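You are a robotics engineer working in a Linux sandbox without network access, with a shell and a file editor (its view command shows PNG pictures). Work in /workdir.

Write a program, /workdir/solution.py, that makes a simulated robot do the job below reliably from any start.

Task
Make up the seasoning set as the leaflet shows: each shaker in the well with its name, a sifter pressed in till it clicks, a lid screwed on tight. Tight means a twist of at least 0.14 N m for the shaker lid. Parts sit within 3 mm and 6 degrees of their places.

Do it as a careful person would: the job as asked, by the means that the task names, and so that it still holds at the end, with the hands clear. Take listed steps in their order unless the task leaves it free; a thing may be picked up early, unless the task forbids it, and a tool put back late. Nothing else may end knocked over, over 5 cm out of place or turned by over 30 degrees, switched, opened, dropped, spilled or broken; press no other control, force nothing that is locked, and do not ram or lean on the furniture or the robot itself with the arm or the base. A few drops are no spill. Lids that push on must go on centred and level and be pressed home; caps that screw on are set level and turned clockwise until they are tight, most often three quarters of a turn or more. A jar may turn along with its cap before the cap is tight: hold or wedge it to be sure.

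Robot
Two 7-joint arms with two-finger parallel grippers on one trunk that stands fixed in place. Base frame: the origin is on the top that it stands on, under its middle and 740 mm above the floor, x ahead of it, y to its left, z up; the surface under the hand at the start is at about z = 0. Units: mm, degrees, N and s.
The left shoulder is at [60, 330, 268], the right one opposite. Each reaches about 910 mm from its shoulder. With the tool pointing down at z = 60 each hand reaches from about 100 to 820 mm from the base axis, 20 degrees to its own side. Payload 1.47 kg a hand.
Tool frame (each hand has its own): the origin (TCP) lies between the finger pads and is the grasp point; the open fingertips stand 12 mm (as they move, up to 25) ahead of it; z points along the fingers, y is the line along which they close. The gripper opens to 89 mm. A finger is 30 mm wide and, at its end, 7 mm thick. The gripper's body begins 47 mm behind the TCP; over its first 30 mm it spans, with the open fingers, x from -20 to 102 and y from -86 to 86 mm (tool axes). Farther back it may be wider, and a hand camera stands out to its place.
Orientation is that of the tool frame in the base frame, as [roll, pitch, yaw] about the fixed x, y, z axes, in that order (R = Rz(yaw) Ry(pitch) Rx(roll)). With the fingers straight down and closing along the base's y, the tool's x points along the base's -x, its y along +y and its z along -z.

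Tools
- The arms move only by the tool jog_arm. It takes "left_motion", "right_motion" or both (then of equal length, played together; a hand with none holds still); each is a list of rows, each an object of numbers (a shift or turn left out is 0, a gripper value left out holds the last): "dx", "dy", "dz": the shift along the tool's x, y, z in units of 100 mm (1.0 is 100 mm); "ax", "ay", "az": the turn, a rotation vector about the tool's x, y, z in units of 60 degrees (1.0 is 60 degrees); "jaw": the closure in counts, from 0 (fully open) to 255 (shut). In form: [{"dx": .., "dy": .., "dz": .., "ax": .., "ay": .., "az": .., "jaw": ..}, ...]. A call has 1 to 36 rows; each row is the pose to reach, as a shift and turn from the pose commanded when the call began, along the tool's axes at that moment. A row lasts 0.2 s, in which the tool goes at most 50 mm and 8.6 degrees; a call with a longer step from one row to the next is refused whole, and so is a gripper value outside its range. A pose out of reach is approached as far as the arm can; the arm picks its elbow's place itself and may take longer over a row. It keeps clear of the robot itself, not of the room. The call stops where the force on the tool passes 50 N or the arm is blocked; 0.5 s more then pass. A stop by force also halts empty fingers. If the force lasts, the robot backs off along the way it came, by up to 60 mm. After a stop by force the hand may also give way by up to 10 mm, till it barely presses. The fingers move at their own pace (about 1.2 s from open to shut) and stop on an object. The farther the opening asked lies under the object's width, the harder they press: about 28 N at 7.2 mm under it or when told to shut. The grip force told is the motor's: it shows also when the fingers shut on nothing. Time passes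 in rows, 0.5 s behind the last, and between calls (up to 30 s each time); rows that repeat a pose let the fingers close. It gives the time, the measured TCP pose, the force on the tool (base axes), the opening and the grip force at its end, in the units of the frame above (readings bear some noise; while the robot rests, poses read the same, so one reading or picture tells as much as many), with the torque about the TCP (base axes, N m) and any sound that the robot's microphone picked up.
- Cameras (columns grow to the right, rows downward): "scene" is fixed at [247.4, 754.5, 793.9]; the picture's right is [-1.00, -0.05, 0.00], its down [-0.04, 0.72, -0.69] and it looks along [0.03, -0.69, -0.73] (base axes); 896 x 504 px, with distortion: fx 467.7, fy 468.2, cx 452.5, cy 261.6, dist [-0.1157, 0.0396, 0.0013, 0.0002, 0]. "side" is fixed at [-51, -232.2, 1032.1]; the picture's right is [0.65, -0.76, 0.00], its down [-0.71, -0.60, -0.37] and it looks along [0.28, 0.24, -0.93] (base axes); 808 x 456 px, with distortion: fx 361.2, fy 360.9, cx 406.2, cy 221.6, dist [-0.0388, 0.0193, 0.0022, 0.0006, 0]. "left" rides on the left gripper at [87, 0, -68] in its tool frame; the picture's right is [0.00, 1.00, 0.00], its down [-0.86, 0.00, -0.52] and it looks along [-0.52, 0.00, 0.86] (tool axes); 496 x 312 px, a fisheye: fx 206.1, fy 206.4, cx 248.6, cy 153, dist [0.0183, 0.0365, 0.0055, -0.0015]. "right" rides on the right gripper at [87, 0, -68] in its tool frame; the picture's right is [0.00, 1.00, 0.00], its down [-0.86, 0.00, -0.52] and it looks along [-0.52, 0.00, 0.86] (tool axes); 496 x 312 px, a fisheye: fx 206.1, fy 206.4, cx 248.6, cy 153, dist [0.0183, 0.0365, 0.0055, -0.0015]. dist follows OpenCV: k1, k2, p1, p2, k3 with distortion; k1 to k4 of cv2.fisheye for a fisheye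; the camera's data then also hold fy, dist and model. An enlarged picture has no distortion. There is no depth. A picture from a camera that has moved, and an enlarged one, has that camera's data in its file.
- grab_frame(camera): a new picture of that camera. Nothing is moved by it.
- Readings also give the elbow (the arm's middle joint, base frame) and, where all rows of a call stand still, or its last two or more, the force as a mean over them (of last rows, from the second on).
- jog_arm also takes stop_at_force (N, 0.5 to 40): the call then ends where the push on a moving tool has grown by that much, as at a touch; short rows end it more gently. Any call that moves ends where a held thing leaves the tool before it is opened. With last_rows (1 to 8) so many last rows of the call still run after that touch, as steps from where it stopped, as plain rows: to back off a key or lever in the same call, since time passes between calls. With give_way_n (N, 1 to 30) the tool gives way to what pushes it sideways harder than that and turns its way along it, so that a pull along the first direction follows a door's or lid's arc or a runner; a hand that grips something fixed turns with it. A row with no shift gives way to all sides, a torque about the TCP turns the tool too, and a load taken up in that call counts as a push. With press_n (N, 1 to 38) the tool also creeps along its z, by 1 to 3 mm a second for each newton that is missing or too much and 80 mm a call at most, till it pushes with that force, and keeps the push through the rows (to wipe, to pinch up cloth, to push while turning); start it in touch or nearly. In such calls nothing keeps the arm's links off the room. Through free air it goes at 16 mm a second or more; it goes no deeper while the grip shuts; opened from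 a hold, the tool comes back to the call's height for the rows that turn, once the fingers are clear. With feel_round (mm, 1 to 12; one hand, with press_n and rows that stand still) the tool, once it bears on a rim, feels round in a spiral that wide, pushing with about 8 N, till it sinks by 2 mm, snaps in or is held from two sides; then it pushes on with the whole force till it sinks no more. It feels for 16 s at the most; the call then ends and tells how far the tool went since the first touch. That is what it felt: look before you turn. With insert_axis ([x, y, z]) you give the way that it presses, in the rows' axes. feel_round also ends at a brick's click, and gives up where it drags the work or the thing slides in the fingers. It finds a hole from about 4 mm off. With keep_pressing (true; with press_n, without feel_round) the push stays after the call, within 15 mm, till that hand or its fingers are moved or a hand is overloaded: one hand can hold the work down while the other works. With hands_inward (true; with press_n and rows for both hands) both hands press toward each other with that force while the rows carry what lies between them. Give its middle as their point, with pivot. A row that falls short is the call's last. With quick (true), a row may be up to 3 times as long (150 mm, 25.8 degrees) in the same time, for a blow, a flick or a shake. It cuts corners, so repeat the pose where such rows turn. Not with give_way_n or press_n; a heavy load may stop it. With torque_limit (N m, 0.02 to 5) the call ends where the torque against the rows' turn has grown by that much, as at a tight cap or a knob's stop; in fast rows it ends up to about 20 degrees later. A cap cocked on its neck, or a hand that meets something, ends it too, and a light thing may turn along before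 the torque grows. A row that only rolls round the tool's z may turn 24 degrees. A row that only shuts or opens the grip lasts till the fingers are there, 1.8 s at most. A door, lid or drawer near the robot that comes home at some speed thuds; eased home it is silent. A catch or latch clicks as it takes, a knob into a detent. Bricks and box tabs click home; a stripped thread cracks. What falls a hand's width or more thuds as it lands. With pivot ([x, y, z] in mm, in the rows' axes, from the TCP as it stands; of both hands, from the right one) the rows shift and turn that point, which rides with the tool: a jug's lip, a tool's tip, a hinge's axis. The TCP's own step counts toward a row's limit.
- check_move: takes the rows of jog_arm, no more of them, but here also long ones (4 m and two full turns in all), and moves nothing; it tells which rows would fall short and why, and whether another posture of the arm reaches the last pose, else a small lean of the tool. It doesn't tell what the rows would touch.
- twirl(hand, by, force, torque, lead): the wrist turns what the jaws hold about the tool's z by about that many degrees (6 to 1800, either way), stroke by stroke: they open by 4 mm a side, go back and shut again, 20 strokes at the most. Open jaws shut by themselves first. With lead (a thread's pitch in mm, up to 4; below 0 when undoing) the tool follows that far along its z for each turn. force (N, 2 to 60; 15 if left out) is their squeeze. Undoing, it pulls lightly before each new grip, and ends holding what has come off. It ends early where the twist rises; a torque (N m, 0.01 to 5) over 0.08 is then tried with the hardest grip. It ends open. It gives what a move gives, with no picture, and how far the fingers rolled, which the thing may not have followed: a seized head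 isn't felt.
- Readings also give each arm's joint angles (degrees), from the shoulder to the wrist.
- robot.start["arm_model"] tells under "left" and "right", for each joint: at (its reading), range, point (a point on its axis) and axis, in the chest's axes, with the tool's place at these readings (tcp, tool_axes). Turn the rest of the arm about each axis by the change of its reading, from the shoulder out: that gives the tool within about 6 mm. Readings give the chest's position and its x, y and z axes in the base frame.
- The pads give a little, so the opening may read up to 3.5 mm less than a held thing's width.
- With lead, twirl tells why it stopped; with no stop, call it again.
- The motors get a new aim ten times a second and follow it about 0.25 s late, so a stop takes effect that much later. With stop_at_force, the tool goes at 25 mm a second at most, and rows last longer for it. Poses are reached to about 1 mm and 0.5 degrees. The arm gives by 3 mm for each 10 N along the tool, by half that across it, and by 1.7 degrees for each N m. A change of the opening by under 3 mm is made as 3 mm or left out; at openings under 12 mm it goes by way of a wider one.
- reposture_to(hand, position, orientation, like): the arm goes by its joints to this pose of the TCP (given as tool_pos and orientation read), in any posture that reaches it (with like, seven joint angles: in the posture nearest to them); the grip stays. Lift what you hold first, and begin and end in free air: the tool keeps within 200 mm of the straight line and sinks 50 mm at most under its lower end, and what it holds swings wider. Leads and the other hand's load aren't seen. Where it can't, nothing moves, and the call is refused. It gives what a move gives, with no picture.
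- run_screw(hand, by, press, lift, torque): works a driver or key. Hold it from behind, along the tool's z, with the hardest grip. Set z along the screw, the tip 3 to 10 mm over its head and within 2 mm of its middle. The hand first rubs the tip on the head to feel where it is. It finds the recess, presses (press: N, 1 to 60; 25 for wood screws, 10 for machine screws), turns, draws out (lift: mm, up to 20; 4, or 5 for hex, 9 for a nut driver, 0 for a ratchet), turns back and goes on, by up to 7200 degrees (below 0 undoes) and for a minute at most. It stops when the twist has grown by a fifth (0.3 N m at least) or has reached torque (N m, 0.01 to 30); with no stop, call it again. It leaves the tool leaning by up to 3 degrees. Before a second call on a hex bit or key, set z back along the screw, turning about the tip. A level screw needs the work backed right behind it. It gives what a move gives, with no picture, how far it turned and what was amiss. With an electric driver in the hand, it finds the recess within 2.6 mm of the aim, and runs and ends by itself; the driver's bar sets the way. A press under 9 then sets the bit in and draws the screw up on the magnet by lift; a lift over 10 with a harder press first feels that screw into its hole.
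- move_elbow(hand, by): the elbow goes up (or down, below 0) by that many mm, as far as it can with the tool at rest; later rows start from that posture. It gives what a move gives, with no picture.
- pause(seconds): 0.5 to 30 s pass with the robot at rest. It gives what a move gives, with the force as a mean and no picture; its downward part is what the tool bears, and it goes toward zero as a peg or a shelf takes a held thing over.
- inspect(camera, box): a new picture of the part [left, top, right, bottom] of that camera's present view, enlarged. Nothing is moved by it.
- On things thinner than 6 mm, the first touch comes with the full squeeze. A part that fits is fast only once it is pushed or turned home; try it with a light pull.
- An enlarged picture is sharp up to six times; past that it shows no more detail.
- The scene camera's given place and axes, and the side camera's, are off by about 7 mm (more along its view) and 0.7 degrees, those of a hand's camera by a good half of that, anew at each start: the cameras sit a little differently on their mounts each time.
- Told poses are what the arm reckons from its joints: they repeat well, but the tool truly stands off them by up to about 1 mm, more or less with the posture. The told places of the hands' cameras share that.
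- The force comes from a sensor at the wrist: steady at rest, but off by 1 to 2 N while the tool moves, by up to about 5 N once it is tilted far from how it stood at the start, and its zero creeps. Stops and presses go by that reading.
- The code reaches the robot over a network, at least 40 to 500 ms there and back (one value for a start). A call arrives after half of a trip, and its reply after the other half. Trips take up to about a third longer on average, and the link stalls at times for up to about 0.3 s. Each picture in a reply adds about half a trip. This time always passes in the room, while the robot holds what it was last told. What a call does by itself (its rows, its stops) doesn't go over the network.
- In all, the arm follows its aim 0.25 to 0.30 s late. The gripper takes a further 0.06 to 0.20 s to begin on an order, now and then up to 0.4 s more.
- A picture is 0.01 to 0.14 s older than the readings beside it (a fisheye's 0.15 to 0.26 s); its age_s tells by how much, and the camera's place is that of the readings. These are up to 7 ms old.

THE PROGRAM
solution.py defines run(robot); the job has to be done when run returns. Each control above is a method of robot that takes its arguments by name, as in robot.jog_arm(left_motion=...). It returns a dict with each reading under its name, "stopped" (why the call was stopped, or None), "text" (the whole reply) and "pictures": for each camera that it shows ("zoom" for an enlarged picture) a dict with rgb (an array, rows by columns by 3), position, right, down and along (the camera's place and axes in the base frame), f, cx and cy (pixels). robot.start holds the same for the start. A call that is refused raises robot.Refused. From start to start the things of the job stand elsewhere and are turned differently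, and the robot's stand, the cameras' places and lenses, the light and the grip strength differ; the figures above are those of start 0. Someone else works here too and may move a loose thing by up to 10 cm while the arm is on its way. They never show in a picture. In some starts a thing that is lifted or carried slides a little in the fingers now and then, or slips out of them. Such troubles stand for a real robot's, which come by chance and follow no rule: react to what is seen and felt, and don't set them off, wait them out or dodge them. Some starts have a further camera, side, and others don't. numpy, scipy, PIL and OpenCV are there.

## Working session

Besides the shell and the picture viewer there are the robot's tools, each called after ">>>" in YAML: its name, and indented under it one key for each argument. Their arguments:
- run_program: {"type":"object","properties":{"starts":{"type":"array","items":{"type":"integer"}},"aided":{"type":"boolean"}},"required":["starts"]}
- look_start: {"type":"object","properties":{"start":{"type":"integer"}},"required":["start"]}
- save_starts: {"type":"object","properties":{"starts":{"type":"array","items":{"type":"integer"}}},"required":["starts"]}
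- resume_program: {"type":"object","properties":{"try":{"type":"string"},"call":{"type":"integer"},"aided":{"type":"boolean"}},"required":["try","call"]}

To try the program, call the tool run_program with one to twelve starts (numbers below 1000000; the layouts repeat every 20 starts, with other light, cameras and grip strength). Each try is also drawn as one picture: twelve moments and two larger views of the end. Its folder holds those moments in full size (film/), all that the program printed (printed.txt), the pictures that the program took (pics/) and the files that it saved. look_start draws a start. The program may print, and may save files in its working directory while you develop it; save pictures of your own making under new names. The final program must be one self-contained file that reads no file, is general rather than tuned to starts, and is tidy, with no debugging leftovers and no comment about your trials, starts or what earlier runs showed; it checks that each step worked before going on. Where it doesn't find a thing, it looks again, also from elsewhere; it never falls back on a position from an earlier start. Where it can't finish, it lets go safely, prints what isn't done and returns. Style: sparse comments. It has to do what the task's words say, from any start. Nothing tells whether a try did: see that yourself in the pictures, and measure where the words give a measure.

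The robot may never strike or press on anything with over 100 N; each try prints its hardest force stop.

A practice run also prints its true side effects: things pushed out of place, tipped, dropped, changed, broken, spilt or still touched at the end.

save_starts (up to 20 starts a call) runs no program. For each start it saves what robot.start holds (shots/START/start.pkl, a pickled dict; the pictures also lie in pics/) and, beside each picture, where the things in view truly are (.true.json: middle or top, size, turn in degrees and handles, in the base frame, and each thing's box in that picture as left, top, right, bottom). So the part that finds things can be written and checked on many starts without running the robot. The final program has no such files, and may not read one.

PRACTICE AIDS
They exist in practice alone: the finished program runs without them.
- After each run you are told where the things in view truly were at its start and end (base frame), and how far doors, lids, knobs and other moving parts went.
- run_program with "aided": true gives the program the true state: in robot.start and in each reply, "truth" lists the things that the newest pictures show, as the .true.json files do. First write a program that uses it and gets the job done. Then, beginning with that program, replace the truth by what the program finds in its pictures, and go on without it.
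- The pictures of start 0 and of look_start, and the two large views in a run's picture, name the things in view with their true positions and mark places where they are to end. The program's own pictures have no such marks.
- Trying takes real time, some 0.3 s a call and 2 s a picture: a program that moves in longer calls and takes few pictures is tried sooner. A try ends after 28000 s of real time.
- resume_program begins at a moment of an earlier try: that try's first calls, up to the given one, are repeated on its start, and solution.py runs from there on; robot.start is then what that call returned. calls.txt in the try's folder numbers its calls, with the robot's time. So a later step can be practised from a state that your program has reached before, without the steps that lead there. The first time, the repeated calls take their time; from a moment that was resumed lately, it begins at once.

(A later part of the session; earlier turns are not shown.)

```bash
cd /workdir/dev && cat p6_job.py
```

```text
# ---------------------------------------------------------------- the job

KINDS = ('shaker', 'sifter', 'lid')
SEAT = {'shaker': NECK_TOP - 36, 'sifter': SIFTER_TOP - 5.5, 'lid': LID_TOP - 10}  # heights of the middle, when home
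PROUD = {'shaker': 3.5, 'sifter': 4.0, 'lid': 10.0}  # how far over its seat it may stand when it is let go
REST = {'left': ((330, 560, 300), 30), 'right': ((440, -300, 300), 20)}

# The survey: the camera's place and heading, with the hand high over everything.
STATIONS = {'left': ((300, -30, -90), (460, 130, 0), (330, 130, 0), (300, 230, -90), (460, 430, 0), (300, 620, 90)),
            'right': ((300, -380, -90), (480, -200, 0), (330, -130, 0), (280, 50, 90))}
HALVES = ((90, 0, 270, 200), (226, 0, 406, 200))
SURVEY_HEIGHT = 295.0
AREAS = {'left': ((90, 110), (540, 680)), 'right': ((0, -440), (520, 170)), 'all': ((0, -440), (580, 700))}
POLE = [post(0, 0, 56, 0, 110), post(0, 0, 30, 110, 1000)]
ROOM = [Thing('wall', (300, -590, 500), size=(2000, 200, 1000)), Thing('corner', (620, -507, 130), yawed(45), (340, 300, 260))]
FAULTS = (Trouble, ArithmeticError, LookupError, ValueError)


def toward(wanted, latitude=8):
    return lambda heading: abs(wrap(heading - wanted)) / latitude


class Job:
    def __init__(self, robot):
        readings = dict(robot.start)
        self.left, self.right = self.arms = [Arm(robot, side, readings) for side in ('left', 'right')]
        self.fixtures = POLE + ROOM + [post(*arm.chain.shoulder[:2], 66, 0, 340) for arm in self.arms]
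        self.unseen = [Thing('unseen', (650, 150, 135), size=(560, 1400, 270)), Thing('unseen', (300, 150, 50), size=(700, 1400, 100))]
        self.block, self.boards, self.wells = None, [], {}
        self.stacks = {spice: [] for spice in SPICES}
        self.loose, self.doubts = [], []  # parts that lie about, and what may be such a part
        self.lost, self.swept, self.blanks = None, False, []
        self.active = self.left
        self.failures = []  # the tool's poses at which something came to nothing
        self.snags = {spice: [] for spice in SPICES}  # the arm of each failed try at a well
        self.setbacks = 0

    # ---- what is where

    def other(self, arm):
        return self.left if arm is self.right else self.right

    def seat(self, spice, kind):
        return Thing(kind, self.block.place([WELL_X[self.wells[spice]], WELL_Y, SEAT[kind] - self.block.half[2]]), self.block.R)

    def placed(self):
        return [self.seat(spice, kind) for spice, stack in self.stacks.items() for kind in stack]

    def obstacles(self, arm, but=None):
        other = self.other(arm)
        things = self.fixtures + self.unseen + self.loose
        things += [Thing('post', other.chain.shoulder, rv([90, 0, 0]), (120, 120, 250)), post(*REST[other.side][0][:2], 110, 270, 700)]
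        things += [] if self.block is None else [self.block, *self.placed()]
        return [t for t in things if t is not but]

    def unknown(self, things):
        """Leaves out the things in whose place something is known to be."""
        known = self.obstacles(self.left)
        return [thing for thing in things if all(t.distance(thing.p) > (8 if t in self.loose else 0) for t in known)]

    def lose(self, place, *likely):
        self.lost, self.doubts = place, list(likely)

    def waiting(self, kind):
        """The spices that are ready for a part of this kind."""
        return [spice for spice, stack in self.stacks.items() if len(stack) == KINDS.index(kind)]

    def seat_under(self, part, slack):
        """The spice whose free seat lies under a part, if any."""
        return next((spice for spice in self.waiting(part.kind)
                     if np.linalg.norm((part.p - self.seat(spice, part.kind).p)[:2]) < slack), None)

    # ---- moving and looking

    def park(self, arm):
        (place, heading), obstacles = REST[arm.side], self.obstacles(arm) + self.boards + [TABLE]
        while np.linalg.norm(arm.p - place) > 10:
            try:
                return arm.travel(place, facing(heading), obstacles, square=True)
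            except Cornered:
                arm.retrace(obstacles)

    def go(self, arm, p, R, onward=()):
        self.park(self.other(arm))
        self.active = arm
        arm.travel(p, R, self.obstacles(arm) + self.boards + [TABLE], onward)

    def first_reached(self, options, reach):
        """Goes to the first of some options that the arm gets to; neighbours are alike, so ever more are left out."""
        reason = 'there is no pose for it'
        for k, (_, option) in zip(range(56), options):
            try:
                if k in (0, 1, 2, 3, 5, 8, 13, 21, 34, 55):
                    reach(*option)
                    return option
            except Shifted:
                raise
            except Trouble as trouble:
                reason = trouble
        self.park(self.active)
        raise Trouble(reason)

    def look(self, arm, target, distance, margin, wish):
        options = viewpoints(arm, target, distance, self.obstacles(arm, target) + [TABLE], wish)
        self.first_reached(options, lambda p, R: self.go(arm, p, R))
        if arm.load is None and arm.width < AJAR - 12:
            arm.grip(AJAR)
        return arm.picture(target.outline(margin))

    def look_round(self, arm, target, distance, margin):
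        """Two pictures of a thing from different sides; after a setback they are taken from new ones."""
        outward = bearing(target.p - arm.chain.shoulder) + (-45, 45, 0, -90, 90)[self.setbacks % 5]
        first = self.look(arm, target, distance, margin, toward(outward, 20))
        before = heading_and_lean(arm.R)[0]
        return [first, self.look(arm, target, distance, margin, lambda h: abs(abs(wrap(h - before)) - 90) / 8)]

    def sweep(self, arm):
        views, shift = [], yawed(137 * self.setbacks)[:, 0] * 30 * bool(self.setbacks)
        for x, y, heading in STATIONS[arm.side]:
            R = facing(heading)
            try:
                self.go(arm, at_height((x, y, 0) + shift - R @ CAMERA_AT, SURVEY_HEIGHT), R)
                views += [arm.zoom(box) for box in HALVES]
            except Trouble as trouble:
                print('left out a viewpoint:', trouble)
        return views

    def study_block(self, arm):
        """Learns how the hand's camera sits, from pictures of the block."""
        views = [self.look(arm, self.block, 345, 16, toward(heading))
                 for heading in ((90, 0, -90) if arm is self.left else (0, 90, 150))]
        heading = -110 if arm is self.left else 110
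        for x in (-85, 85):
            end = Thing('end', self.block.place([x, 0, 15]), self.block.R, (130, 100, 2))
            views.append(self.look(arm, end, 235, 16, toward(heading)))
            heading = heading_and_lean(arm.R)[0]
        self.block = calibrate(arm, views, self.block)
        if self.block.match < 0.5:
            raise Trouble('the block is not seen clearly')
        return views

    def find_layout(self):
        """Finds the block and learns how the cameras sit; gives the pictures of each arm's side."""
        left = self.sweep(self.left)
        self.block = find_large('block', left, (130, -50), (450, 320))
        views = self.study_block(self.left)
        self.wells = read_wells(self.block, views)
        right = self.sweep(self.right)
        self.study_block(self.right)
        return left, right

    def survey(self):
        left, right = self.find_layout()
        leaflet = find_large('leaflet', left, (380, -100), (720, 420))
        if leaflet.match < 0.15:
            raise Trouble('the leaflet is not found')
        behind = yawed(leaflet.yaw)
        self.unseen = [Thing('stand', leaflet.place([0, 100, 0]), leaflet.R, np.add(SIZE['leaflet'], (0, 200, 0))),
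                       Thing('wall', leaflet.p + behind @ (0, 200, 0), behind, (2000, 200, 2000))]
        boards = [find_large('shaker board', left, (130, 230), (470, 620)), find_large('lid board', right, (130, -370), (470, 0))]
        self.boards = [board for board in boards if board.score > 0.6]
        found = self.detect('shaker', left, AREAS['left'], 10) + self.detect('lid', right, AREAS['right'], 14)
        for kind in KINDS:
            self.loose += [t for t in found if t.kind == kind][:len(SPICES)]

    def detect(self, kind, views, area, count):
        """Shakers, or caps of both kinds, that are not yet known of; the likeliest first."""
        supports, solids = self.boards + [self.block], self.fixtures + self.placed() + self.loose
        places = grid(*area, 8 if kind == 'shaker' else 6)
        spots = np.c_[places, floor_under(places, supports) + 10]
        places = places[np.min([t.distance(spots) for t in self.obstacles(self.left)], 0) > 6]
        found = find_shakers(views, places, count, supports) if kind == 'shaker' else find_caps(views, places, count, supports, solids)
        for thing in found:
            thing.score -= 0.2 * sum(np.linalg.norm(thing.p - blank) < 25 for blank in self.blanks)
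        return self.unknown(sorted(found, key=lambda thing: -thing.score))

    def best_placed(self, target, distance):
        """The arm that can look at a thing most freely."""
        def cost(arm):
            options = viewpoints(arm, target, distance, self.obstacles(arm, target) + [TABLE], lambda heading: 0)
            return next(itertools.islice(options, 15, None), (np.inf,))[0] + (arm is not self.active)

        return min(self.arms, key=cost)

    def seek(self, kind):
        """Looks for a part round the place where it was lost, or else everywhere."""
        around, self.lost = self.lost, None
        self.swept = around is None
        if around is not None:
            area = Thing('area', at_height(around, 20), size=(260, 260, 2))
            views = self.look_round(self.best_placed(area, 340), area, 340, 20)
            self.doubts = self.detect(kind, views, (area.p[:2] - 175, area.p[:2] + 175), 14)[:3]
        else:
            views = self.sweep(self.left) + self.sweep(self.right)
            self.doubts = self.detect(kind, views, AREAS['all'], 30)[:4] + [self.on_seat(spice, kind) for spice in self.waiting(kind)]
        if kind == 'lid':
            self.doubts += [t for t in self.between_shakers() if self.swept or np.linalg.norm((t.p - around)[:2]) < 70]

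    def examine(self, arm, part):
        """Finds a part's pose exactly, and reads a shaker's name."""
        self.doubts = [t for t in self.doubts if t is not part]
        views = self.look_round(arm or self.best_placed(part, 215), part, 215, 20)
        if part in self.loose:
            self.loose.remove(part)
            self.lose(part.p)
        supports, solids = self.boards + [self.block], self.placed() + self.loose
        if part.name == 'seat':
            supports, solids = [post(*part.p[:2], 60, -10, part.p[2] - part.half[2])], []
        if part.kind == 'shaker':
            found = find_shakers(views, grid(part.p[:2] - 16, part.p[:2] + 16, 8), 3, supports)
            found = distinct(found + [settle_shaker(Thing('shaker', part.p, part.R), views)], 0.55, 40)
        elif part.name == 'seat' and (level := see_level(part, views[0], 6)).match > 0.6:
            found = [Thing(part.kind, level.p, level.R)]
        else:
            guesses = by_its_holes(views, part.p) if part.kind == 'sifter' else askew(part, views) if part.name == 'seat' else []
            found = [find_cap(views, grid(part.p[:2] - 18, part.p[:2] + 18, 3), supports, solids + self.fixtures, part, *guesses)]
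            found = [right_way_up(t, views) if t.kind == 'lid' else t for t in found if t.score > 0.7]
        found = [fit(t, views, (2, 2, 2, 4, 4, 4), (1.5, 1), solids) for t in found[:1]]
        if not found or found[0].match < 0.4 or any(t.distance(found[0].p) < 0 for t in self.placed() if t.kind == found[0].kind):
            self.blanks.append(part.p)
            raise Trouble(f'the {part.kind} is not where it was thought to be')
        thing = laid_flat(found[0], views)
        self.loose = [t for t in self.loose if t.distance(thing.p) > 0] + [thing]
        if thing.kind == 'shaker':
            spice = read_label(thing, views)
            if spice not in self.waiting('shaker'):
                self.failures.append((part.p, np.eye(3)))
                raise Trouble('a shaker\'s label is not readable')
            thing.name = spice
        return thing

    # ---- taking and putting down

    def destination(self, thing):
        if thing.name in SPICES:
            return thing.name
        return min(self.waiting(thing.kind), key=lambda spice: len(self.snags[spice]) // TRIES)

    def disfavour(self, p, R):
        return sum((4 + 8 * (np.linalg.norm(rotvec(R.T @ tried)) < 25)) * (np.linalg.norm(p - place) < 30)
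                   for place, tried in self.failures)

    def onward(self, thing):
        """How much worse than the other each arm would do at putting a part in its place."""
        def cost(arm):
            options = approaches(arm, load, width, self.seat(spice, thing.kind), self.obstacles(arm, thing), self.disfavour)
            return next(options, (999,))[0] + 3 * self.snags[spice].count(arm)

        spice, (_, load, width) = self.destination(thing), loads(thing.kind)[0]
        costs = {arm: cost(arm) for arm in self.arms}
        return {arm: costs[arm] - min(costs.values()) for arm in self.arms}

    def grasps(self, thing, onward, limit=np.inf):
        necks = [post(*t.p[:2], NECK_WIDTH / 2, 0, NECK_TOP) for t in self.placed() if t.kind == 'shaker' != thing.kind]
        return grasps(thing, {arm: self.obstacles(arm, thing) for arm in self.arms}, self.boards + necks + [TABLE], onward,
                      lambda arm, p, R: 1.5 * (arm is not self.active) + self.disfavour(p, R), limit)

    def fetch(self, kind, part, arm=None):
        """Has a close look at a part and takes it."""
        def reach(arm, load, width, opening, _):
            p, R = holding(part, load)
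            self.go(arm, p - APPROACH * R[:, 2], R, [(p, R), (p + LIFT * UP, R)])
            arm.grip(opening)

        part = self.examine(arm, part)
        if part.kind != kind:
            raise Trouble(f'what might have been a {kind} is a {part.kind}')
        grasp = self.first_reached(self.grasps(part, self.onward(part)), reach)
        arm = grasp.arm
        view = arm.picture(part.outline(10))
        seen = search(part, [view], (1.5, 1.5, 0, 0, 0, 0), (3, 2, 1.5), count=100)
        self.loose.remove(part)
        seen = fit(seen, [view], (2, 2, 0.3, 0, 0, 0), (1.5, 1), self.loose)
        self.lose(part.p, part)
        if seen.match < (0.4 if kind in ROUND else 0.3):
            self.failures.append(holding(part, grasp.load))
            raise Trouble(f'the {part.name} has been moved')
        if kind == 'sifter' and (spice := self.seat_under(seen, 4)) and seen.p[2] < SEAT[kind] + 4:
            arm.heard = ''
            return self.press_sifter(arm, spice, self.seat(spice, kind).moved(at_height(seen.p, SEAT[kind])), True)
        self.take(seen, grasp)
        if kind == 'lid' and slant(grasp.load.R) < 1 and (spice := self.seat_under(seen, 4)) and seen.p[2] < SEAT[kind] + PROUD[kind]:
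            arm.release()
            return self.screw_lid(arm, spice)
        self.lose(None)
        arm.glide(arm.p + LIFT * UP)

    def take(self, part, grasp):
        arm, (p, R) = grasp.arm, holding(part, grasp.load)
        touched = arm.feel(p - 6 * R[:, 2], 6, 5) or arm.settle(p - 5 * R[:, 2], R, 0.8) or arm.feel(p, 4)
        if np.linalg.norm(arm.p - p) < 4.5:
            if touched:
                arm.glide(arm.p - 2.5 * R[:, 2])
            arm.grip(0)
            if -4 < arm.width - grasp.width < (2.5 if grasp.final else 9):
                arm.load = part.moved((part.p - arm.p) @ arm.R * (1, 0, 1), grasp.load.R)
                arm.gripped, arm.faults = arm.width, 0 if grasp.final else TRIES
                return
            arm.grip(grasp.opening)
        self.failures.append((p, R))
        arm.glide(p - APPROACH * R[:, 2])
        raise Trouble(f'the fingers did not get round the {part.name}')

    def put_down(self, arm):
        """Sets the held part on a free place, from where it can be taken in a better way."""
        def promising(rest):
            return next(self.grasps(toppled(rest), onward, REGRASP[rest.tilt]), (np.inf,))[0] < REGRASP[rest.tilt]

        def reach(thing, *_):
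            p, R = holding(thing, arm.load)
            self.go(arm, p + LIFT * UP, R, [(p, R), (p - APPROACH * R[:, 2], R)])

        arm.faults += 1
        onward = self.onward(arm.load)
        taker = arm if onward[arm] < REGRASP[0] / 2 else self.other(arm)
        choice, anywhere = itertools.tee(resting_places(arm, taker, self.boards, self.obstacles(arm)))
        choice = (place for place in itertools.islice(choice, 80) if promising(place[1]))
        rest = self.first_reached(itertools.chain(choice, anywhere), reach)
        p, R = holding(rest.released, arm.load)
        if not arm.feel(p + 8 * UP, 4, 5):
            arm.feel(p - 12 * UP * (rest.fall == 0), 2.5, 1.5)
        rest.released.p[:2] = arm.held.p[:2]
        arm.release()
        self.loose.append(toppled(rest))
        arm.glide(arm.p - APPROACH * R[:, 2])

    def let_go(self, arm):
        """Lowers the held part till it touches something, and leaves it there."""
        arm.feel(at_height(arm.p, 20), 3, 5)
        self.loose.append(arm.held)
        self.failures.append((arm.p, arm.R))
        arm.release()
        arm.glide(arm.p - APPROACH * arm.R[:, 2])

    # ---- fitting the parts

    def gauge_load(self, arm):
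        """Sees how the held part sits in the fingers."""
        held = see_held(arm.held, arm.picture(arm.held.outline(8)), arm.R)
        if held.match > 0.4:
            arm.load = held.moved((held.p - arm.p) @ arm.R, arm.R.T @ held.R)
        if held.match < 0.4 or slant(arm.load.R) > (12 if held.kind == 'shaker' else 7):
            arm.faults = TRIES
            raise Trouble(f'the {held.name} does not sit well in the fingers')

    def gauge_seat(self, arm, spice, kind):
        """Sees where a part has to go."""
        seat = self.seat(spice, kind)
        if kind == 'shaker':
            view = arm.picture(seat.place(lattice((-100, -62, -16), (100, 38, -16), 50)))
            seen = search(self.block, [view], (2, 2, 0, 0, 0, 1), (5, 4, 3, 2), count=100)
            seen = fit(seen, [view], (3, 3, 1.5, 0.3, 0.3, 2), (2, 1.2, 0.8), [arm.held] + self.placed())
            seat = Thing(kind, seen.place([WELL_X[self.wells[spice]], WELL_Y, 15]) + UP * (SEAT[kind] - 30), yawed(seen.yaw))
        else:
            mark = Thing('neck', at_height(seat.p, NECK_TOP)) if kind == 'sifter' else self.seat(spice, 'sifter')
            seen = see_level(mark, arm.picture(mark.outline(12)), 8)
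            seat.p += seen.p - mark.p
        if seen.match < 0.4:
            self.find_block(arm)
            raise Trouble(f'the place for the {spice} {kind} was not where it had been')
        seat.p[2] = SEAT[kind]
        if kind == 'shaker':
            self.block = self.block.moved(at_height(seen.p, self.block.p[2]), yawed(seen.yaw))
        return seat

    def find_block(self, arm):
        area = Thing('area', self.block.p + 90 * UP, self.block.R, (400, 250, 2))
        views = self.look_round(arm, area, 330, 0)
        block = find_large('block', views, self.block.p[:2] - 120, self.block.p[:2] + 120)
        if block.match > 0.3:
            self.block = block

    def insert(self, arm):
        """Lowers the held part into its well, or into or over its shaker's neck, and lets go of it."""
        kind, spice = arm.load.kind, self.destination(arm.load)
        arm.faults += 1
        self.snags[spice].append(arm)
        options = approaches(arm, arm.load, arm.width, self.seat(spice, kind), self.obstacles(arm), self.disfavour)
        self.first_reached(options, lambda beside, *onward: self.go(arm, *beside, onward))
        self.gauge_load(arm)
        seat, held = self.gauge_seat(arm, spice, kind), arm.held
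        level = rv(-lean_of(held.R[:, 2])) @ held.R
        seat.R = level if kind in ROUND else yawed(held.yaw + wrap(seat.yaw - held.yaw, 90))
        p, R = holding(seat, arm.load)
        p += 1.2 * yawed(137 * self.setbacks)[:, 0] * (arm.faults > 2)
        entry = p + ENTRY[kind] * UP
        arm.glide(at_height(entry, arm.p[2]), R)
        arm.feel(entry + 3 * UP, 4, 4)
        arm.settle(entry + 3 * UP, R)
        arm.heard = ''
        arm.feel(p - 3 * UP, 3.5, 1.5)
        if arm.p[2] - p[2] > (2.5 if kind == 'sifter' else PROUD[kind]):
            arm.jog([{}] * 6, press_n=6)
            if kind == 'shaker' and PROUD[kind] < arm.p[2] - p[2] < ENTRY[kind] - 5:
                arm.feel(at_height(arm.p, p[2] - 3), 3.5, 1.5)
        if arm.p[2] - p[2] > PROUD[kind]:
            self.failures.append((p, R))
            arm.glide(entry + 20 * UP)
            raise Trouble(f'the {held.name} did not go in')
        self.lose(seat.p, self.on_seat(spice, kind))
        arm.release()
        if kind == 'shaker':
            self.done(spice, kind)
            arm.glide(arm.p + APPROACH * UP)
        elif kind == 'sifter':
            self.press_sifter(arm, spice, seat, False)
        else:
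            self.screw_lid(arm, spice)

    def on_seat(self, spice, kind):
        """A part as it would lie loosely in its place."""
        seat = self.seat(spice, kind)
        return Thing(kind, seat.p + UP * PROUD[kind] / 2, seat.R, name='seat')

    def between_shakers(self):
        """Lids as they would stand on edge on the block."""
        height = self.block.half[2] + SIZE['lid'][0] / 2
        return [Thing('lid', self.block.place([x, WELL_Y, height]), self.block.R @ rv([0, 90, 0]))
                for x in np.add(WELL_X[1:], WELL_X[:-1]) / 2]

    def done(self, spice, kind):
        self.stacks[spice].append(kind)
        self.snags[spice].clear()
        self.lose(None)

    def press_sifter(self, arm, spice, seat, seen):
        """Presses till the click. One that is seen in its neck and takes the hardest push in silence was home before."""
        top = seat.p + UP * (seat.half[2] + tip_reach(0))
        R = facing(heading_and_lean(arm.R)[0])
        arm.glide(top + 14 * UP, R)
        arm.grip(0)
        arm.settle(top + 8 * UP, R)
        arm.feel(top - 2 * UP, 4, 1.5)
        for force in (18, 26, 34):
            if not re.search('snap|click', arm.heard):
                arm.jog([{}] * 5, press_n=force)
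        home = seen or re.search('snap|click', arm.heard)
        if home:
            self.done(spice, 'sifter')
        arm.glide(top + 30 * UP, R)
        arm.grip(AJAR)
        if not home:
            raise Trouble(f'the {spice} sifter did not click')

    def screw_lid(self, arm, spice):
        """Turns the lid tight. One that binds early or never does is taken off again."""
        rolled = 0.0
        for _ in range(2):
            text = arm.call('twirl', hand=arm.side, by=720, force=20, torque=LID_TORQUE, lead=THREAD_PITCH)['text']
            rolled += sum(map(float, re.findall(r'fingers rolled: (-?[\d.]+)', text)))
            tight = 'rose to the torque' in text
            if tight:
                break
        if tight and rolled > 270:
            self.done(spice, 'lid')
        else:
            self.unscrew(arm)
        arm.glide(arm.p + LIFT * UP)
        if spice in self.waiting('lid'):
            raise Trouble(f'the {spice} lid did not come tight')

    def unscrew(self, arm):
        """Turns a lid off its thread and keeps it in the fingers."""
        text = arm.call('twirl', hand=arm.side, by=-900, force=30, torque=3 * LID_TORQUE, lead=-THREAD_PITCH)['text']
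        if 'still held' not in text:
            arm.grip(AJAR)
            arm.glide(arm.p + LIFT * UP)
            raise Trouble('a lid did not come off')
        _, load, _ = loads('lid')[0]
        arm.load, arm.gripped = load.moved(load.p), arm.width
        self.lose(None)

    # ---- the whole

    def advance(self, kind):
        """Does the next piece of work on the parts of one kind."""
        arm = next((arm for arm in self.arms if arm.load is not None), None)
        parts = [t for t in self.loose if t.kind == kind]
        missing = len(parts) < len(self.waiting(kind))
        doubts = [t for t in self.doubts if (t.kind in ROUND) == (kind in ROUND)]
        if arm:
            (self.insert if arm.faults < TRIES else self.put_down if arm.faults < 2 * TRIES else self.let_go)(arm)
        elif missing and doubts:
            self.fetch(kind, max(doubts, key=lambda t: t.score + 0.3 * (t.kind == kind)))
        elif missing and (self.lost is not None or not self.swept or not parts):
            self.seek(kind)
        else:
            plans = [(*next(self.grasps(t, self.onward(t)), (np.inf, None)), t) for t in parts]
            _, grasp, part = min(plans, key=lambda plan: plan[0])
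            self.fetch(kind, part, grasp.arm if grasp and grasp.final else None)

    def attempt(self, step, *arguments):
        """Runs a step, takes note of what went wrong in it, and tells whether it worked."""
        try:
            step(*arguments)
            return True
        except FAULTS as trouble:
            print(trouble)
            self.setbacks += 1
            if isinstance(trouble, Slipped):
                part = trouble.part
                spice = self.seat_under(part, 20)
                self.lose(part.p, *[self.on_seat(spice, part.kind)] if spice else ())
            return False

    def make_up(self):
        if not any(self.attempt(self.survey) for _ in range(3)):
            return
        for kind in KINDS:
            tries = 0
            while self.waiting(kind) and tries < 40:
                before = len(self.waiting(kind))
                self.attempt(self.advance, kind)
                tries = tries + 1 if len(self.waiting(kind)) == before else 0

    def finish(self):
        for arm in self.arms:
            for step in (self.put_down, self.let_go):
                if arm.load is not None:
                    self.attempt(step, arm)
            self.attempt(self.park, arm)
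        for spice, stack in self.stacks.items():
            for kind in KINDS[len(stack):]:
                print(f'not done: the {spice} {kind}')


def run(robot):
    job = Job(robot)
    job.make_up()
    job.finish()
```

```bash
cd /workdir/dev && cat p5_plan.py
```

```text
# ---------------------------------------------------------------- choosing poses

Grasp = namedtuple('Grasp', 'arm load width opening final')
Rest = namedtuple('Rest', 'released tilt fall')

# Where the pads meet a thing: its width there, height over its middle, offset along the tool's x, depth behind the fingertips.
PLUG_WIDTH = 26.6
STRAIGHT_CONTACT = {'shaker': (42, 10, 0, 12), 'sifter': (34, 3.5, 0, 4), 'lid': (42, 2.5, 0, 7.5)}
OTHER_CONTACTS = {'shaker': [(42, height, 0, depth) for height in (10, 0) for depth in (12, 7)],
                  'sifter': [(34, 3.5, x, 3.3) for x in (0, 8, -8)] + [(PLUG_WIDTH, -2, x, 2) for x in (0, 13.5, -13.5)],
                  'lid': [(42, height, x, 6) for height in (3, -3) for x in (0, 8, -8)]}
ENDWISE_DEPTHS = {'shaker': (12, 7), 'sifter': (), 'lid': (-3,)}
APPROACH, LIFT, STEEPEST = 65.0, 45.0, 61.0
STROKE = 170  # how far the hand swings round as it tightens a lid
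ENTRY = {'shaker': 20.0, 'sifter': 7.0, 'lid': 16.0}  # how far over its seat a part first meets what takes it

# The tilts at which a thing can lie, with how far off them and how high it may be let go, and the cost of going on from there.
LEEWAY = {'shaker': {0: 3, 90: 15}, 'sifter': {0: 81, 180: 20}, 'lid': {0: 25, 90: 10, 180: 20}}
FALL = {'shaker': 0.5, 'sifter': 14, 'lid': 3}
REGRASP = {0: 18, 90: 65, 180: 115}


def post(x, y, radius, low, high):
    return Thing('post', (x, y, (low + high) / 2), size=(2 * radius, 2 * radius, high - low))


def cheapest(options, more):
    """Yields (cost, option) by rising cost; options come with a first cost, and more adds the rest when needed."""
    heap = [(cost, k, False, option) for k, (cost, option) in enumerate(options)]
    heapq.heapify(heap)
    while heap and heap[0][0] < np.inf:
        cost, k, whole, option = heapq.heappop(heap)
        if whole:
            yield cost, option
        else:
            heapq.heappush(heap, (cost + more(*option), k, True, option))


def squeeze(room, least, ample):
    """The cost of passing near something."""
    return np.inf if room < least else 8 * max((ample - room) / (ample - least), 0) ** 2


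def holding(thing, load):
    """The tool's pose when it holds a thing that way."""
    R = thing.R @ load.R.T
    return thing.p - R @ load.p, R


def slant(R):
    return np.degrees(np.arccos(np.clip(-R[2, 2], -1, 1)))


def rests(load, width):
    """Ways to let go of a held thing on the table, each with its cost."""
    def lowest(points):
        return (points @ turns[:, 2].T).min(0)

    pitches = np.arange(-60, 68, 2.5)
    turns = facing(0, pitches)
    bottom = lowest(load.outline(step=7))
    fall = np.maximum(bottom - np.minimum(lowest(HAND_BODY) - 6, lowest(hand_points(width)) - 0.5), 0)
    tilts = np.degrees(np.arccos(np.clip(turns[:, 2] @ load.R[:, 2], -1, 1)))
    for tilt, leeway in LEEWAY[load.kind].items():
        off = np.abs(tilts - tilt)
        cost = np.where((off <= leeway) & (fall <= FALL[load.kind]), off / 3 + fall + (pitches / 30) ** 2, np.inf)
        k = cost.argmin()
        if cost[k] < np.inf:
            height = turns[k, 2] @ load.p - bottom[k] + fall[k]
            yield REGRASP[tilt] + cost[k], Rest(load.moved(height * UP, turns[k] @ load.R), tilt, fall[k])


def toppled(rest):
    """The thing, once it has come to lie."""
    thing = rest.released
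    lean = lean_of(thing.R[:, 2])
    lying = thing.moved(thing.p, rv(rest.tilt * unit(lean) - lean) @ thing.R)
    lying.p[2] += thing.outline()[:, 2].min() - rest.fall - lying.outline()[:, 2].min()
    return lying


@functools.cache
def loads(kind):
    """The ways to hold a thing: the cost of what has to follow, its pose in the tool's frame, and its width there."""
    def between_pads(R, width, height, aside, depth):
        return Thing(kind, (aside, 0, tip_reach(width) - depth) - height * R[:, 2], R), width

    others = [between_pads(ry(np.radians(swing)) @ FLIP, *contact)
              for swing in (*range(-170, 181, 10), -125, 145) for contact in OTHER_CONTACTS[kind]]
    others += [between_pads(rv([roll, 0, 0]), SIZE[kind][2], 0, 0, depth) for roll in (90, -90) for depth in ENDWISE_DEPTHS[kind]]
    found = [(0, *between_pads(FLIP, *STRAIGHT_CONTACT[kind]))]
    for load, width in others:
        flange = Thing('post', load.place([0, 0, 3.5]), load.R, (34, 34, 4))
        cost = min((cost for cost, _ in rests(load, width)), default=np.inf)
        if cost < np.inf and (width != PLUG_WIDTH or gap(hand_points(width), [flange]) > 0.5):
            found.append((cost + 3 + (load.p[2] - tip_reach(width)) / 4 + abs(load.p[0]) / 8, load, width))
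    return [(cost, load.moved(load.p, load.R @ yawed(roll)), width)
            for cost, load, width in found for roll in range(0, 360, 15 if kind in ROUND else 90)]


def grasps(thing, around, supports, onward, dislike, limit):
    """Ways to take a thing, the best first; for each arm, around holds its obstacles and onward its cost at the well."""
    def more(arm, load, width, opening, _):
        p, R = holding(thing, load)
        cost = squeeze(gap(hand_points(width) @ R.T + p, supports), 1.5, 4.5) + squeeze(gap(HAND_BODY @ R.T + p, supports), 4, 12)
        if cost == np.inf:
            return cost
        hand = hand_points(opening) @ R.T
        for point in (p, p - 0.5 * APPROACH * R[:, 2], p - APPROACH * R[:, 2], p + LIFT * UP):
            room = gap(hand + point, around[arm])
            if room < -2:
                return np.inf
            cost += squeeze(room, 2.5, 12) / 2 if room > 2.5 else 150 - 10 * room  # a graze is the last resort
        return cost + arm.chain.strain((p - APPROACH * R[:, 2], R), (p, R), (p + LIFT * UP, R)) + dislike(arm, p, R)

    options = []
    for arm, (cost, load, width) in itertools.product(around, loads(thing.kind)):
        lean, final = slant(thing.R @ load.R.T), not cost and onward[arm] < REGRASP[0]
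        first = (onward[arm] if final else cost or REGRASP[0]) + (lean / 25) ** 2
        if lean < STEEPEST and first < limit:
            options += [(first + extra, Grasp(arm, load, width, min(width + play, OPEN), final)) for play, extra in ((20, 0), (9, 3))]
    return cheapest(options, more)


def approaches(arm, load, width, seat, obstacles, dislike):
    """Ways to bring a held part to its seat, the best first: a pose beside the seat, one over it and one in it."""
    def more(*run):
        (beside, R), _, (home, _) = run
        cost = 3 * squeeze(gap(shape @ R.T + beside, obstacles), 10, 22) + dislike(home, R) / 4
        cost += squeeze(min(gap(HAND_BODY @ R.T + home + rise * UP, obstacles) for rise in (0, LIFT)), 8, 25)
        cost += arm.chain.strain(*run) if cost < np.inf else 0
        if load.kind == 'lid' and cost < np.inf:
            swept = HAND_BODY @ (rz(np.radians(np.arange(0, -STROKE, -15))) @ R).transpose(0, 2, 1) + home
            cost += squeeze(gap(swept.reshape(-1, 3), obstacles), 5, 20)
            cost += max(arm.chain.roll(arm.chain.easiest(home, R)) - 15, 0) / 4
        return cost

    shape, options = np.vstack([hand_points(width), load.outline()]), []
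    step, rises = (15, [25]) if load.kind in ROUND else (90, [25, 75])
    for turn, rise in itertools.product(range(0, 360, step), rises):
        p, R = holding(seat.moved(seat.p, yawed(turn) @ seat.R), load)
        over = p + (ENTRY[load.kind] + rise) * UP
        options.append((6 * (R[:, 0] @ seat.R[:, 0]) ** 2 + rise / 25, ((over - 50 * R[:, 0], R), (over, R), (p + 6 * UP, R))))
    return cheapest(options, more)


def viewpoints(arm, target, distance, obstacles, wish):
    """Poses from which the hand's camera looks at a thing; wish rates a heading."""
    def more(p, R):
        cost = arm.chain.strain((p, R))
        if cost < np.inf:
            hidden = np.any([t.hides(points, p + R @ CAMERA_AT) for t in obstacles if t.kind != 'post'], 0)
            cost += squeeze(gap(hand @ R.T + p, obstacles), CLEARANCE + 2, 35) + 20 * hidden.mean()
        return cost

    hand, points, options = hand_points(max(arm.width, AJAR)), target.outline(step=25), []
    points = points[points[:, 2] >= target.p[2]]
    for heading, pitch, further in itertools.product(range(-180, 180, 15), (0, -20, 20), (0, 50, 110)):
        R = facing(heading, pitch)
        p = target.p - R @ (CAMERA_AT + (distance + further) * CAMERA_AXES[2])
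        edge_on = (1 - abs(target.R[:, 2] @ R @ CAMERA_AXES[2])) * (target.kind in ROUND)
        options.append((wish(heading) + abs(pitch) / 5 + further / 20 + 20 * edge_on ** 2, (p, R)))
    return cheapest(options, more)


def resting_places(arm, taker, boards, obstacles):
    """Where and how the held thing can be put down for an arm to take it again: upright if the grip allows it."""
    def more(thing, *_):
        p, R = holding(thing, arm.load)
        ends = (p + LIFT * UP, p, p - APPROACH * R[:, 2])
        cost = squeeze(gap(HAND_BODY @ R.T + p, [TABLE, *boards]), 5, 14)
        cost += sum(squeeze(gap(hand @ R.T + point, obstacles), 12, 30) for point in ends)
        return cost if cost == np.inf else cost + arm.chain.strain(*[(point, R) for point in ends])

    hand, spots = hand_points(arm.width + 11), grid((170, -330), (440, 560), 15)
    edge = np.min([box_distance(((spots - b.p[:2]) @ b.R[:2, :2]), b.half[:2]) for b in boards] + [np.full(len(spots), 99)], 0)
    spots = np.c_[spots, floor_under(spots, boards)]
    room = np.min([t.distance(spots + 20 * UP) for t in obstacles], 0)
    cost = np.linalg.norm(spots[:, :2] - arm.p[:2], axis=1) / 80 + (np.clip(90 - room, 0, None) / 15) ** 2
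    for each in {arm, taker}:
        cost += np.clip(np.abs(np.linalg.norm((spots - each.chain.shoulder)[:, :2], axis=1) - 430) - 130, 0, None) / 8
    options = []
    for first, (thing, tilt, fall) in rests(arm.load, arm.width):
        reach = np.abs(thing.outline()[:, :2]).max() + 14 + fall
        fits = np.flatnonzero((np.abs(edge) > reach) & (room > reach + 10))
        ranks = np.unique((len(fits) * np.linspace(0, 0.95, 50) ** 3).astype(int))[:len(fits)]
        options += [(first + cost[k], Rest(thing.moved(spots[k] + thing.p, yawed(yaw) @ thing.R), tilt, fall))
                    for k in fits[np.argsort(cost[fits])[ranks]] for yaw in range(0, 360, 30)]
    return cheapest(options, more)
```

```bash
cd /workdir/dev && cat x_gap.py; cat dbg.py; ls ../runs | tail -20; cat t_gap2.py
```

```text
# ======== drops caps on the necks
_insert = Job.insert
_N = {}
def _ins(self, arm):
    kind = arm.load.kind; spice = self.destination(arm.load)
    _N[kind, spice] = _N.get((kind, spice), 0) + 1
    if kind == 'shaker' or _N[kind, spice] > (1 if kind == 'sifter' or spice in ('paprika', 'basil') else 0): return _insert(self, arm)
    rng = np.random.default_rng(len(_LOG))
    options = approaches(arm, arm.load, arm.width, self.seat(spice, kind), self.obstacles(arm), self.disfavour)
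    _, (over, R), _ = self.first_reached(options, lambda beside, *onward: self.go(arm, *beside, onward))
    self.gauge_load(arm)
    seat = self.gauge_seat(arm, spice, kind)
    off = yawed(rng.uniform(0, 360))[:, 0] * rng.uniform(2, 7 if kind == 'sifter' else 9); high = rng.uniform(4, 22)
    if kind == 'lid': off = self.block.R[:, 0] * rng.choice([-1, 1]) * 8; high = 19
    else: off = unit(off) * rng.uniform(2.5, 5); high = rng.uniform(6, 12)
    p = seat.p + off + (ENTRY[kind] + high) * UP - arm.R @ arm.load.p
    arm.glide(at_height(p, arm.p[2])); arm.glide(p)
    lost = arm.held; arm.release(); arm.glide(arm.p + 25 * UP); arm.zoom((100, 10, 400, 310))
    th = [t for t in arm.readings.get('truth') or [] if t['name'].endswith(_NAMES.get(kind, kind))]
    t = min(th, key=lambda t: np.linalg.norm(t['centre'] - seat.p), default=None)
    print('DROP #%d' % len(_LOG), kind, spice, 'off', off[:2], 'high %.0f' % high, '->', t and (t['centre'] - at_height(seat.p, 0), t['tilt']))
    raise Slipped(lost)
Job.insert = _ins
_LIMIT = 4000
_adv0 = Job.advance
def _adv1(job, kind):
    if kind == 'sifter' and not _N.get('corner') and job.block.p[0] > 280:
        _N['corner'] = 1; R = facing(0, 65)
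        job.go(job.right, (200, 62, 125), facing(165))
        job.go(job.right, (150.4, 150, 74.1), R); job.right.glide(np.array([92.6, 150.1, 55.6])); print('CORNERED', job.right.joints)
    return _adv0(job, kind)
Job.advance = _adv1
_LIMIT = 2400
_seen = {}
_print0 = _print
def _print(*a, **k):
    if 'file' in k: return _print0(*a, **k)
    _seen[a[0]] = _seen.get(a[0], 0) + 1
    if _seen[a[0]] < 2: _print0(*a, **k)


# ======== debugging (not part of the program)
import pickle as _pickle, time as _time, traceback as _tb, sys as _sys
np.set_printoptions(precision=1, suppress=True, linewidth=200)
_LOG = []; _T0 = _time.time(); _J = []
_NAMES = {'lid': 'shaker lid'}
def _truth(job, thing):
    th = next((e['truth'] for e in _LOG[::-1] if e['truth']), [])
    c = [t for t in th if t['name'].endswith(_NAMES.get(thing.kind, thing.kind))]
    if not c: return ''
    t = min(c, key=lambda t: np.linalg.norm(t['centre'] - thing.p))
    return ' | truth %s d=%s tilt %s yaw %s' % (t['name'], thing.p - t['centre'], t['tilt'], t['yaw'])
def _say(t): return '%s %s tilt %.1f yaw %.1f s%.2f m%.2f' % (t.name, t.p, t.tilt, t.yaw, t.score, t.match)
_call = Arm.call
def _logged(self, control, **a):
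    where = [f.name for f in _tb.extract_stack()[:-1]]
    where = '/'.join(w for w in where[where.index('_main') + 2:] if w not in ('make_up', 'advance', 'first_reached', '<lambda>', 'reach', 'jog', 'line', 'wrapped', '_adv', '_adv1', '_call2', '_fl', 'attempt', '<genexpr>', '_logged', '<listcomp>'))
    load = None if self.load is None else (self.load.kind, self.load.p.copy(), self.load.R.copy())
    try:
        r = _call(self, control, **a)
    except Trouble as e:
        print('   !!', where, control, str(e.args[0])[:300]); raise
    finally:
        _LOG.append(dict(where=where, control=control, side=self.side, p=self.p, R=self.R, width=self.width, q=self.joints, load=load, mount=self.mount.copy(),
                         t=self.readings['time'], force=self.readings[self.side + '_wrist_force'], stopped=self.readings['stopped'], truth=self.readings.get('truth'), text=self.readings['text'],
                         args=a, picture=self.readings['pictures'].get('zoom') if control == 'inspect' else None))
    extra = [l for l in r['text'].split('\n') if re.match('heard|fingers rolled|strokes|.*leant|.*hardest', l) and 'so far' not in l]
    if (r['stopped'] and 'as much as was asked' not in r['stopped']) or extra: print('   #%d' % len(_LOG), where, control, self.p, 'w', self.width, (r['stopped'] or '')[:150], extra)
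    return r
Arm.call = _logged
def _wrap(name, after):
    f = getattr(Job, name)
    def wrapped(self, *a, **k):
        t = _time.process_time(); r = f(self, *a, **k)
        print('#%d t%.0f cpu%.1f %s:' % (len(_LOG), self.left.readings['time'], _time.process_time() - t, name), after(self, r, *a)); return r
    setattr(Job, name, wrapped)
def _loadsay(arm): return 'load %s lean %s' % (arm.load.p, lean_of(FLIP @ arm.load.R[:, 2])[:2])
_wrap('survey', lambda j, r: '%s %s %s\n  ' % (j.wells, j.left.mount, j.right.mount) + '\n  '.join(_say(t) for t in [j.block] + j.unseen[:1] + j.boards + j.loose) + '\n  doubts ' + '; '.join(_say(t) for t in j.doubts))
_wrap('examine', lambda j, r, arm, part: j.active.side + ' ' + _say(r) + _truth(j, r))
_wrap('take', lambda j, r, part, g: '%s p %s head %.0f slant %.0f w %.1f seen m%.2f %s' % (g.arm.side, g.arm.p, heading_and_lean(g.arm.R)[0], slant(g.arm.R), g.arm.width, part.match, _loadsay(g.arm)))
_wrap('put_down', lambda j, r, arm: _say(j.loose[-1]) + ' slant %.0f' % slant(arm.R))
_wrap('seek', lambda j, r, kind: '%s swept %s\n  ' % (kind, j.swept) + '\n  '.join(_say(t) + _truth(j, t) for t in j.doubts))
_wrap('done', lambda j, r, spice, kind: '%s %s' % (spice, kind))
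_wrap('gauge_load', lambda j, r, arm: _loadsay(arm) + _truth(j, arm.held))
_wrap('gauge_seat', lambda j, r, arm, spice, kind: '%s %s head %.0f' % (spice, r.p, heading_and_lean(arm.R)[0]))
_feel = Arm.feel
def _fl(self, p, force, step=2.0):
    r = _feel(self, p, force, step)
    if force == 3.5: print('   felt down to', self.held.p, 'short of goal', self.p - p, 'F', self.readings[self.side + '_wrist_force'], _truth(_J[0], self.held))
    return r
Arm.feel = _fl
_init = Job.__init__
def _ini(self, robot): _J.append(self); _init(self, robot)
Job.__init__ = _ini
_STATES = []
def _plain(t): return None if t is None else (t.kind, t.p.copy(), t.R.copy(), 2 * t.half, t.name)
_advance = Job.advance
def _adv(self, kind):
    _STATES.append(dict(k=len(_LOG), kind=kind, block=_plain(self.block), wells=self.wells, stacks={s: list(v) for s, v in self.stacks.items()}, failures=list(self.failures),
                        setbacks=self.setbacks, **{n: [_plain(t) for t in getattr(self, n)] for n in ('loose', 'boards', 'unseen')},
                        readings={k: v for k, v in self.left.readings.items() if k.startswith(('left', 'right'))}, loads=[_plain(a.load) for a in self.arms], mounts=[a.mount.copy() for a in self.arms]))
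    if _time.time() - _T0 > _LIMIT: raise SystemError('real time limit')
    return _advance(self, kind)
_LIMIT = 2600
_print = print
_OUT = open('dbg.txt', 'w', buffering=1)
def print(*a, **k):
    _print(*a, file=_OUT, **k)
    if len(a) == 1 and isinstance(a[0], Exception) or str(a[0]).startswith('not done'): _print(str(a[0])[:70])
    if len(a) == 1 and isinstance(a[0], Exception) and not isinstance(a[0], Trouble): _tb.print_exception(a[0], file=_OUT)
Job.advance = _adv
_release = Arm.release
def _rel(self):
    print('   release at', self.held.p, 'F', self.readings[self.side + '_wrist_force']); _release(self)
_main = run
_main.__code__ = _main.__code__.replace(co_name='_main')
def run(robot):
    try: _main(robot)
    except Exception: _tb.print_exc(file=_sys.stdout)
    finally:
        _pickle.dump(dict(log=_LOG, states=_STATES, start=dict(robot.start)), open('log.pkl', 'wb'))
        print('calls', len(_LOG), 'pictures', sum(e['picture'] is not None for e in _LOG), 'real', round(_time.time() - _T0), 'cpu', round(_time.process_time()))
036_start334
036_start335
036_start336
036_start337
036_start338
036_start339
036_start340
036_start341
036_start342
036_start343
037_start407
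037_start411
037_start423
037_start434
038_start421
038_start422
038_start429
038_start430
038_start431
038_start436
from offjob import *
run='037_start423'
d=pickle.load(open('/workdir/runs/%s/log.pkl'%run,'rb')); st=d['states'][-1]; del d
j=Job(FakeRobot(run)); T=lambda t: Thing(t[0],t[1],t[2],t[3],t[4])
j.block=T(st['block']); j.boards=[T(t) for t in st['boards']]; j.unseen=[T(t) for t in st['unseen']]; j.loose=[]; j.wells=st['wells']; j.stacks=st['stacks']
j.left.readings.update(st['readings']); print(j.stacks)
def show(t):
    t0=time.time(); G=list(itertools.islice(j.grasps(t,j.onward(t)),2))
    for c,g in G:
        p,R=holding(t,g.load); print('  %.0f'%c,g.arm.side,p-t.p,'head %.0f slant %.0f'%(heading_and_lean(R)[0],slant(R)),'load',g.load.p,round(slant(g.load.R)),g.width,g.opening,g.final)
    print('  t %.1f'%(time.time()-t0))
for t in j.between_shakers()[:2]:
    for dx,yaw in ((0,0),(5,0),(3,8)):
        print('lid',dx,yaw); show(t.moved(t.p+dx*j.block.R[:,0],yawed(yaw)@t.R))
s=j.seat('basil','sifter')
for off,tilt,z in ((2,17,85.2),(4,29,86.2),(5,40,87),(0,0,85.5),(4,180,87.5)):
    print('sifter',off,tilt,z); show(Thing('sifter',at_height(s.p+(off,0,0),z),rv([0,tilt,0])))
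s=j.seat('pepper','lid')
for off,tilt,z in ((0,0,86),(10,37,88)):
    print('lid',off,tilt,z); show(Thing('lid',at_height(s.p+(off,0,0),z),rv([0,tilt,0])))
```

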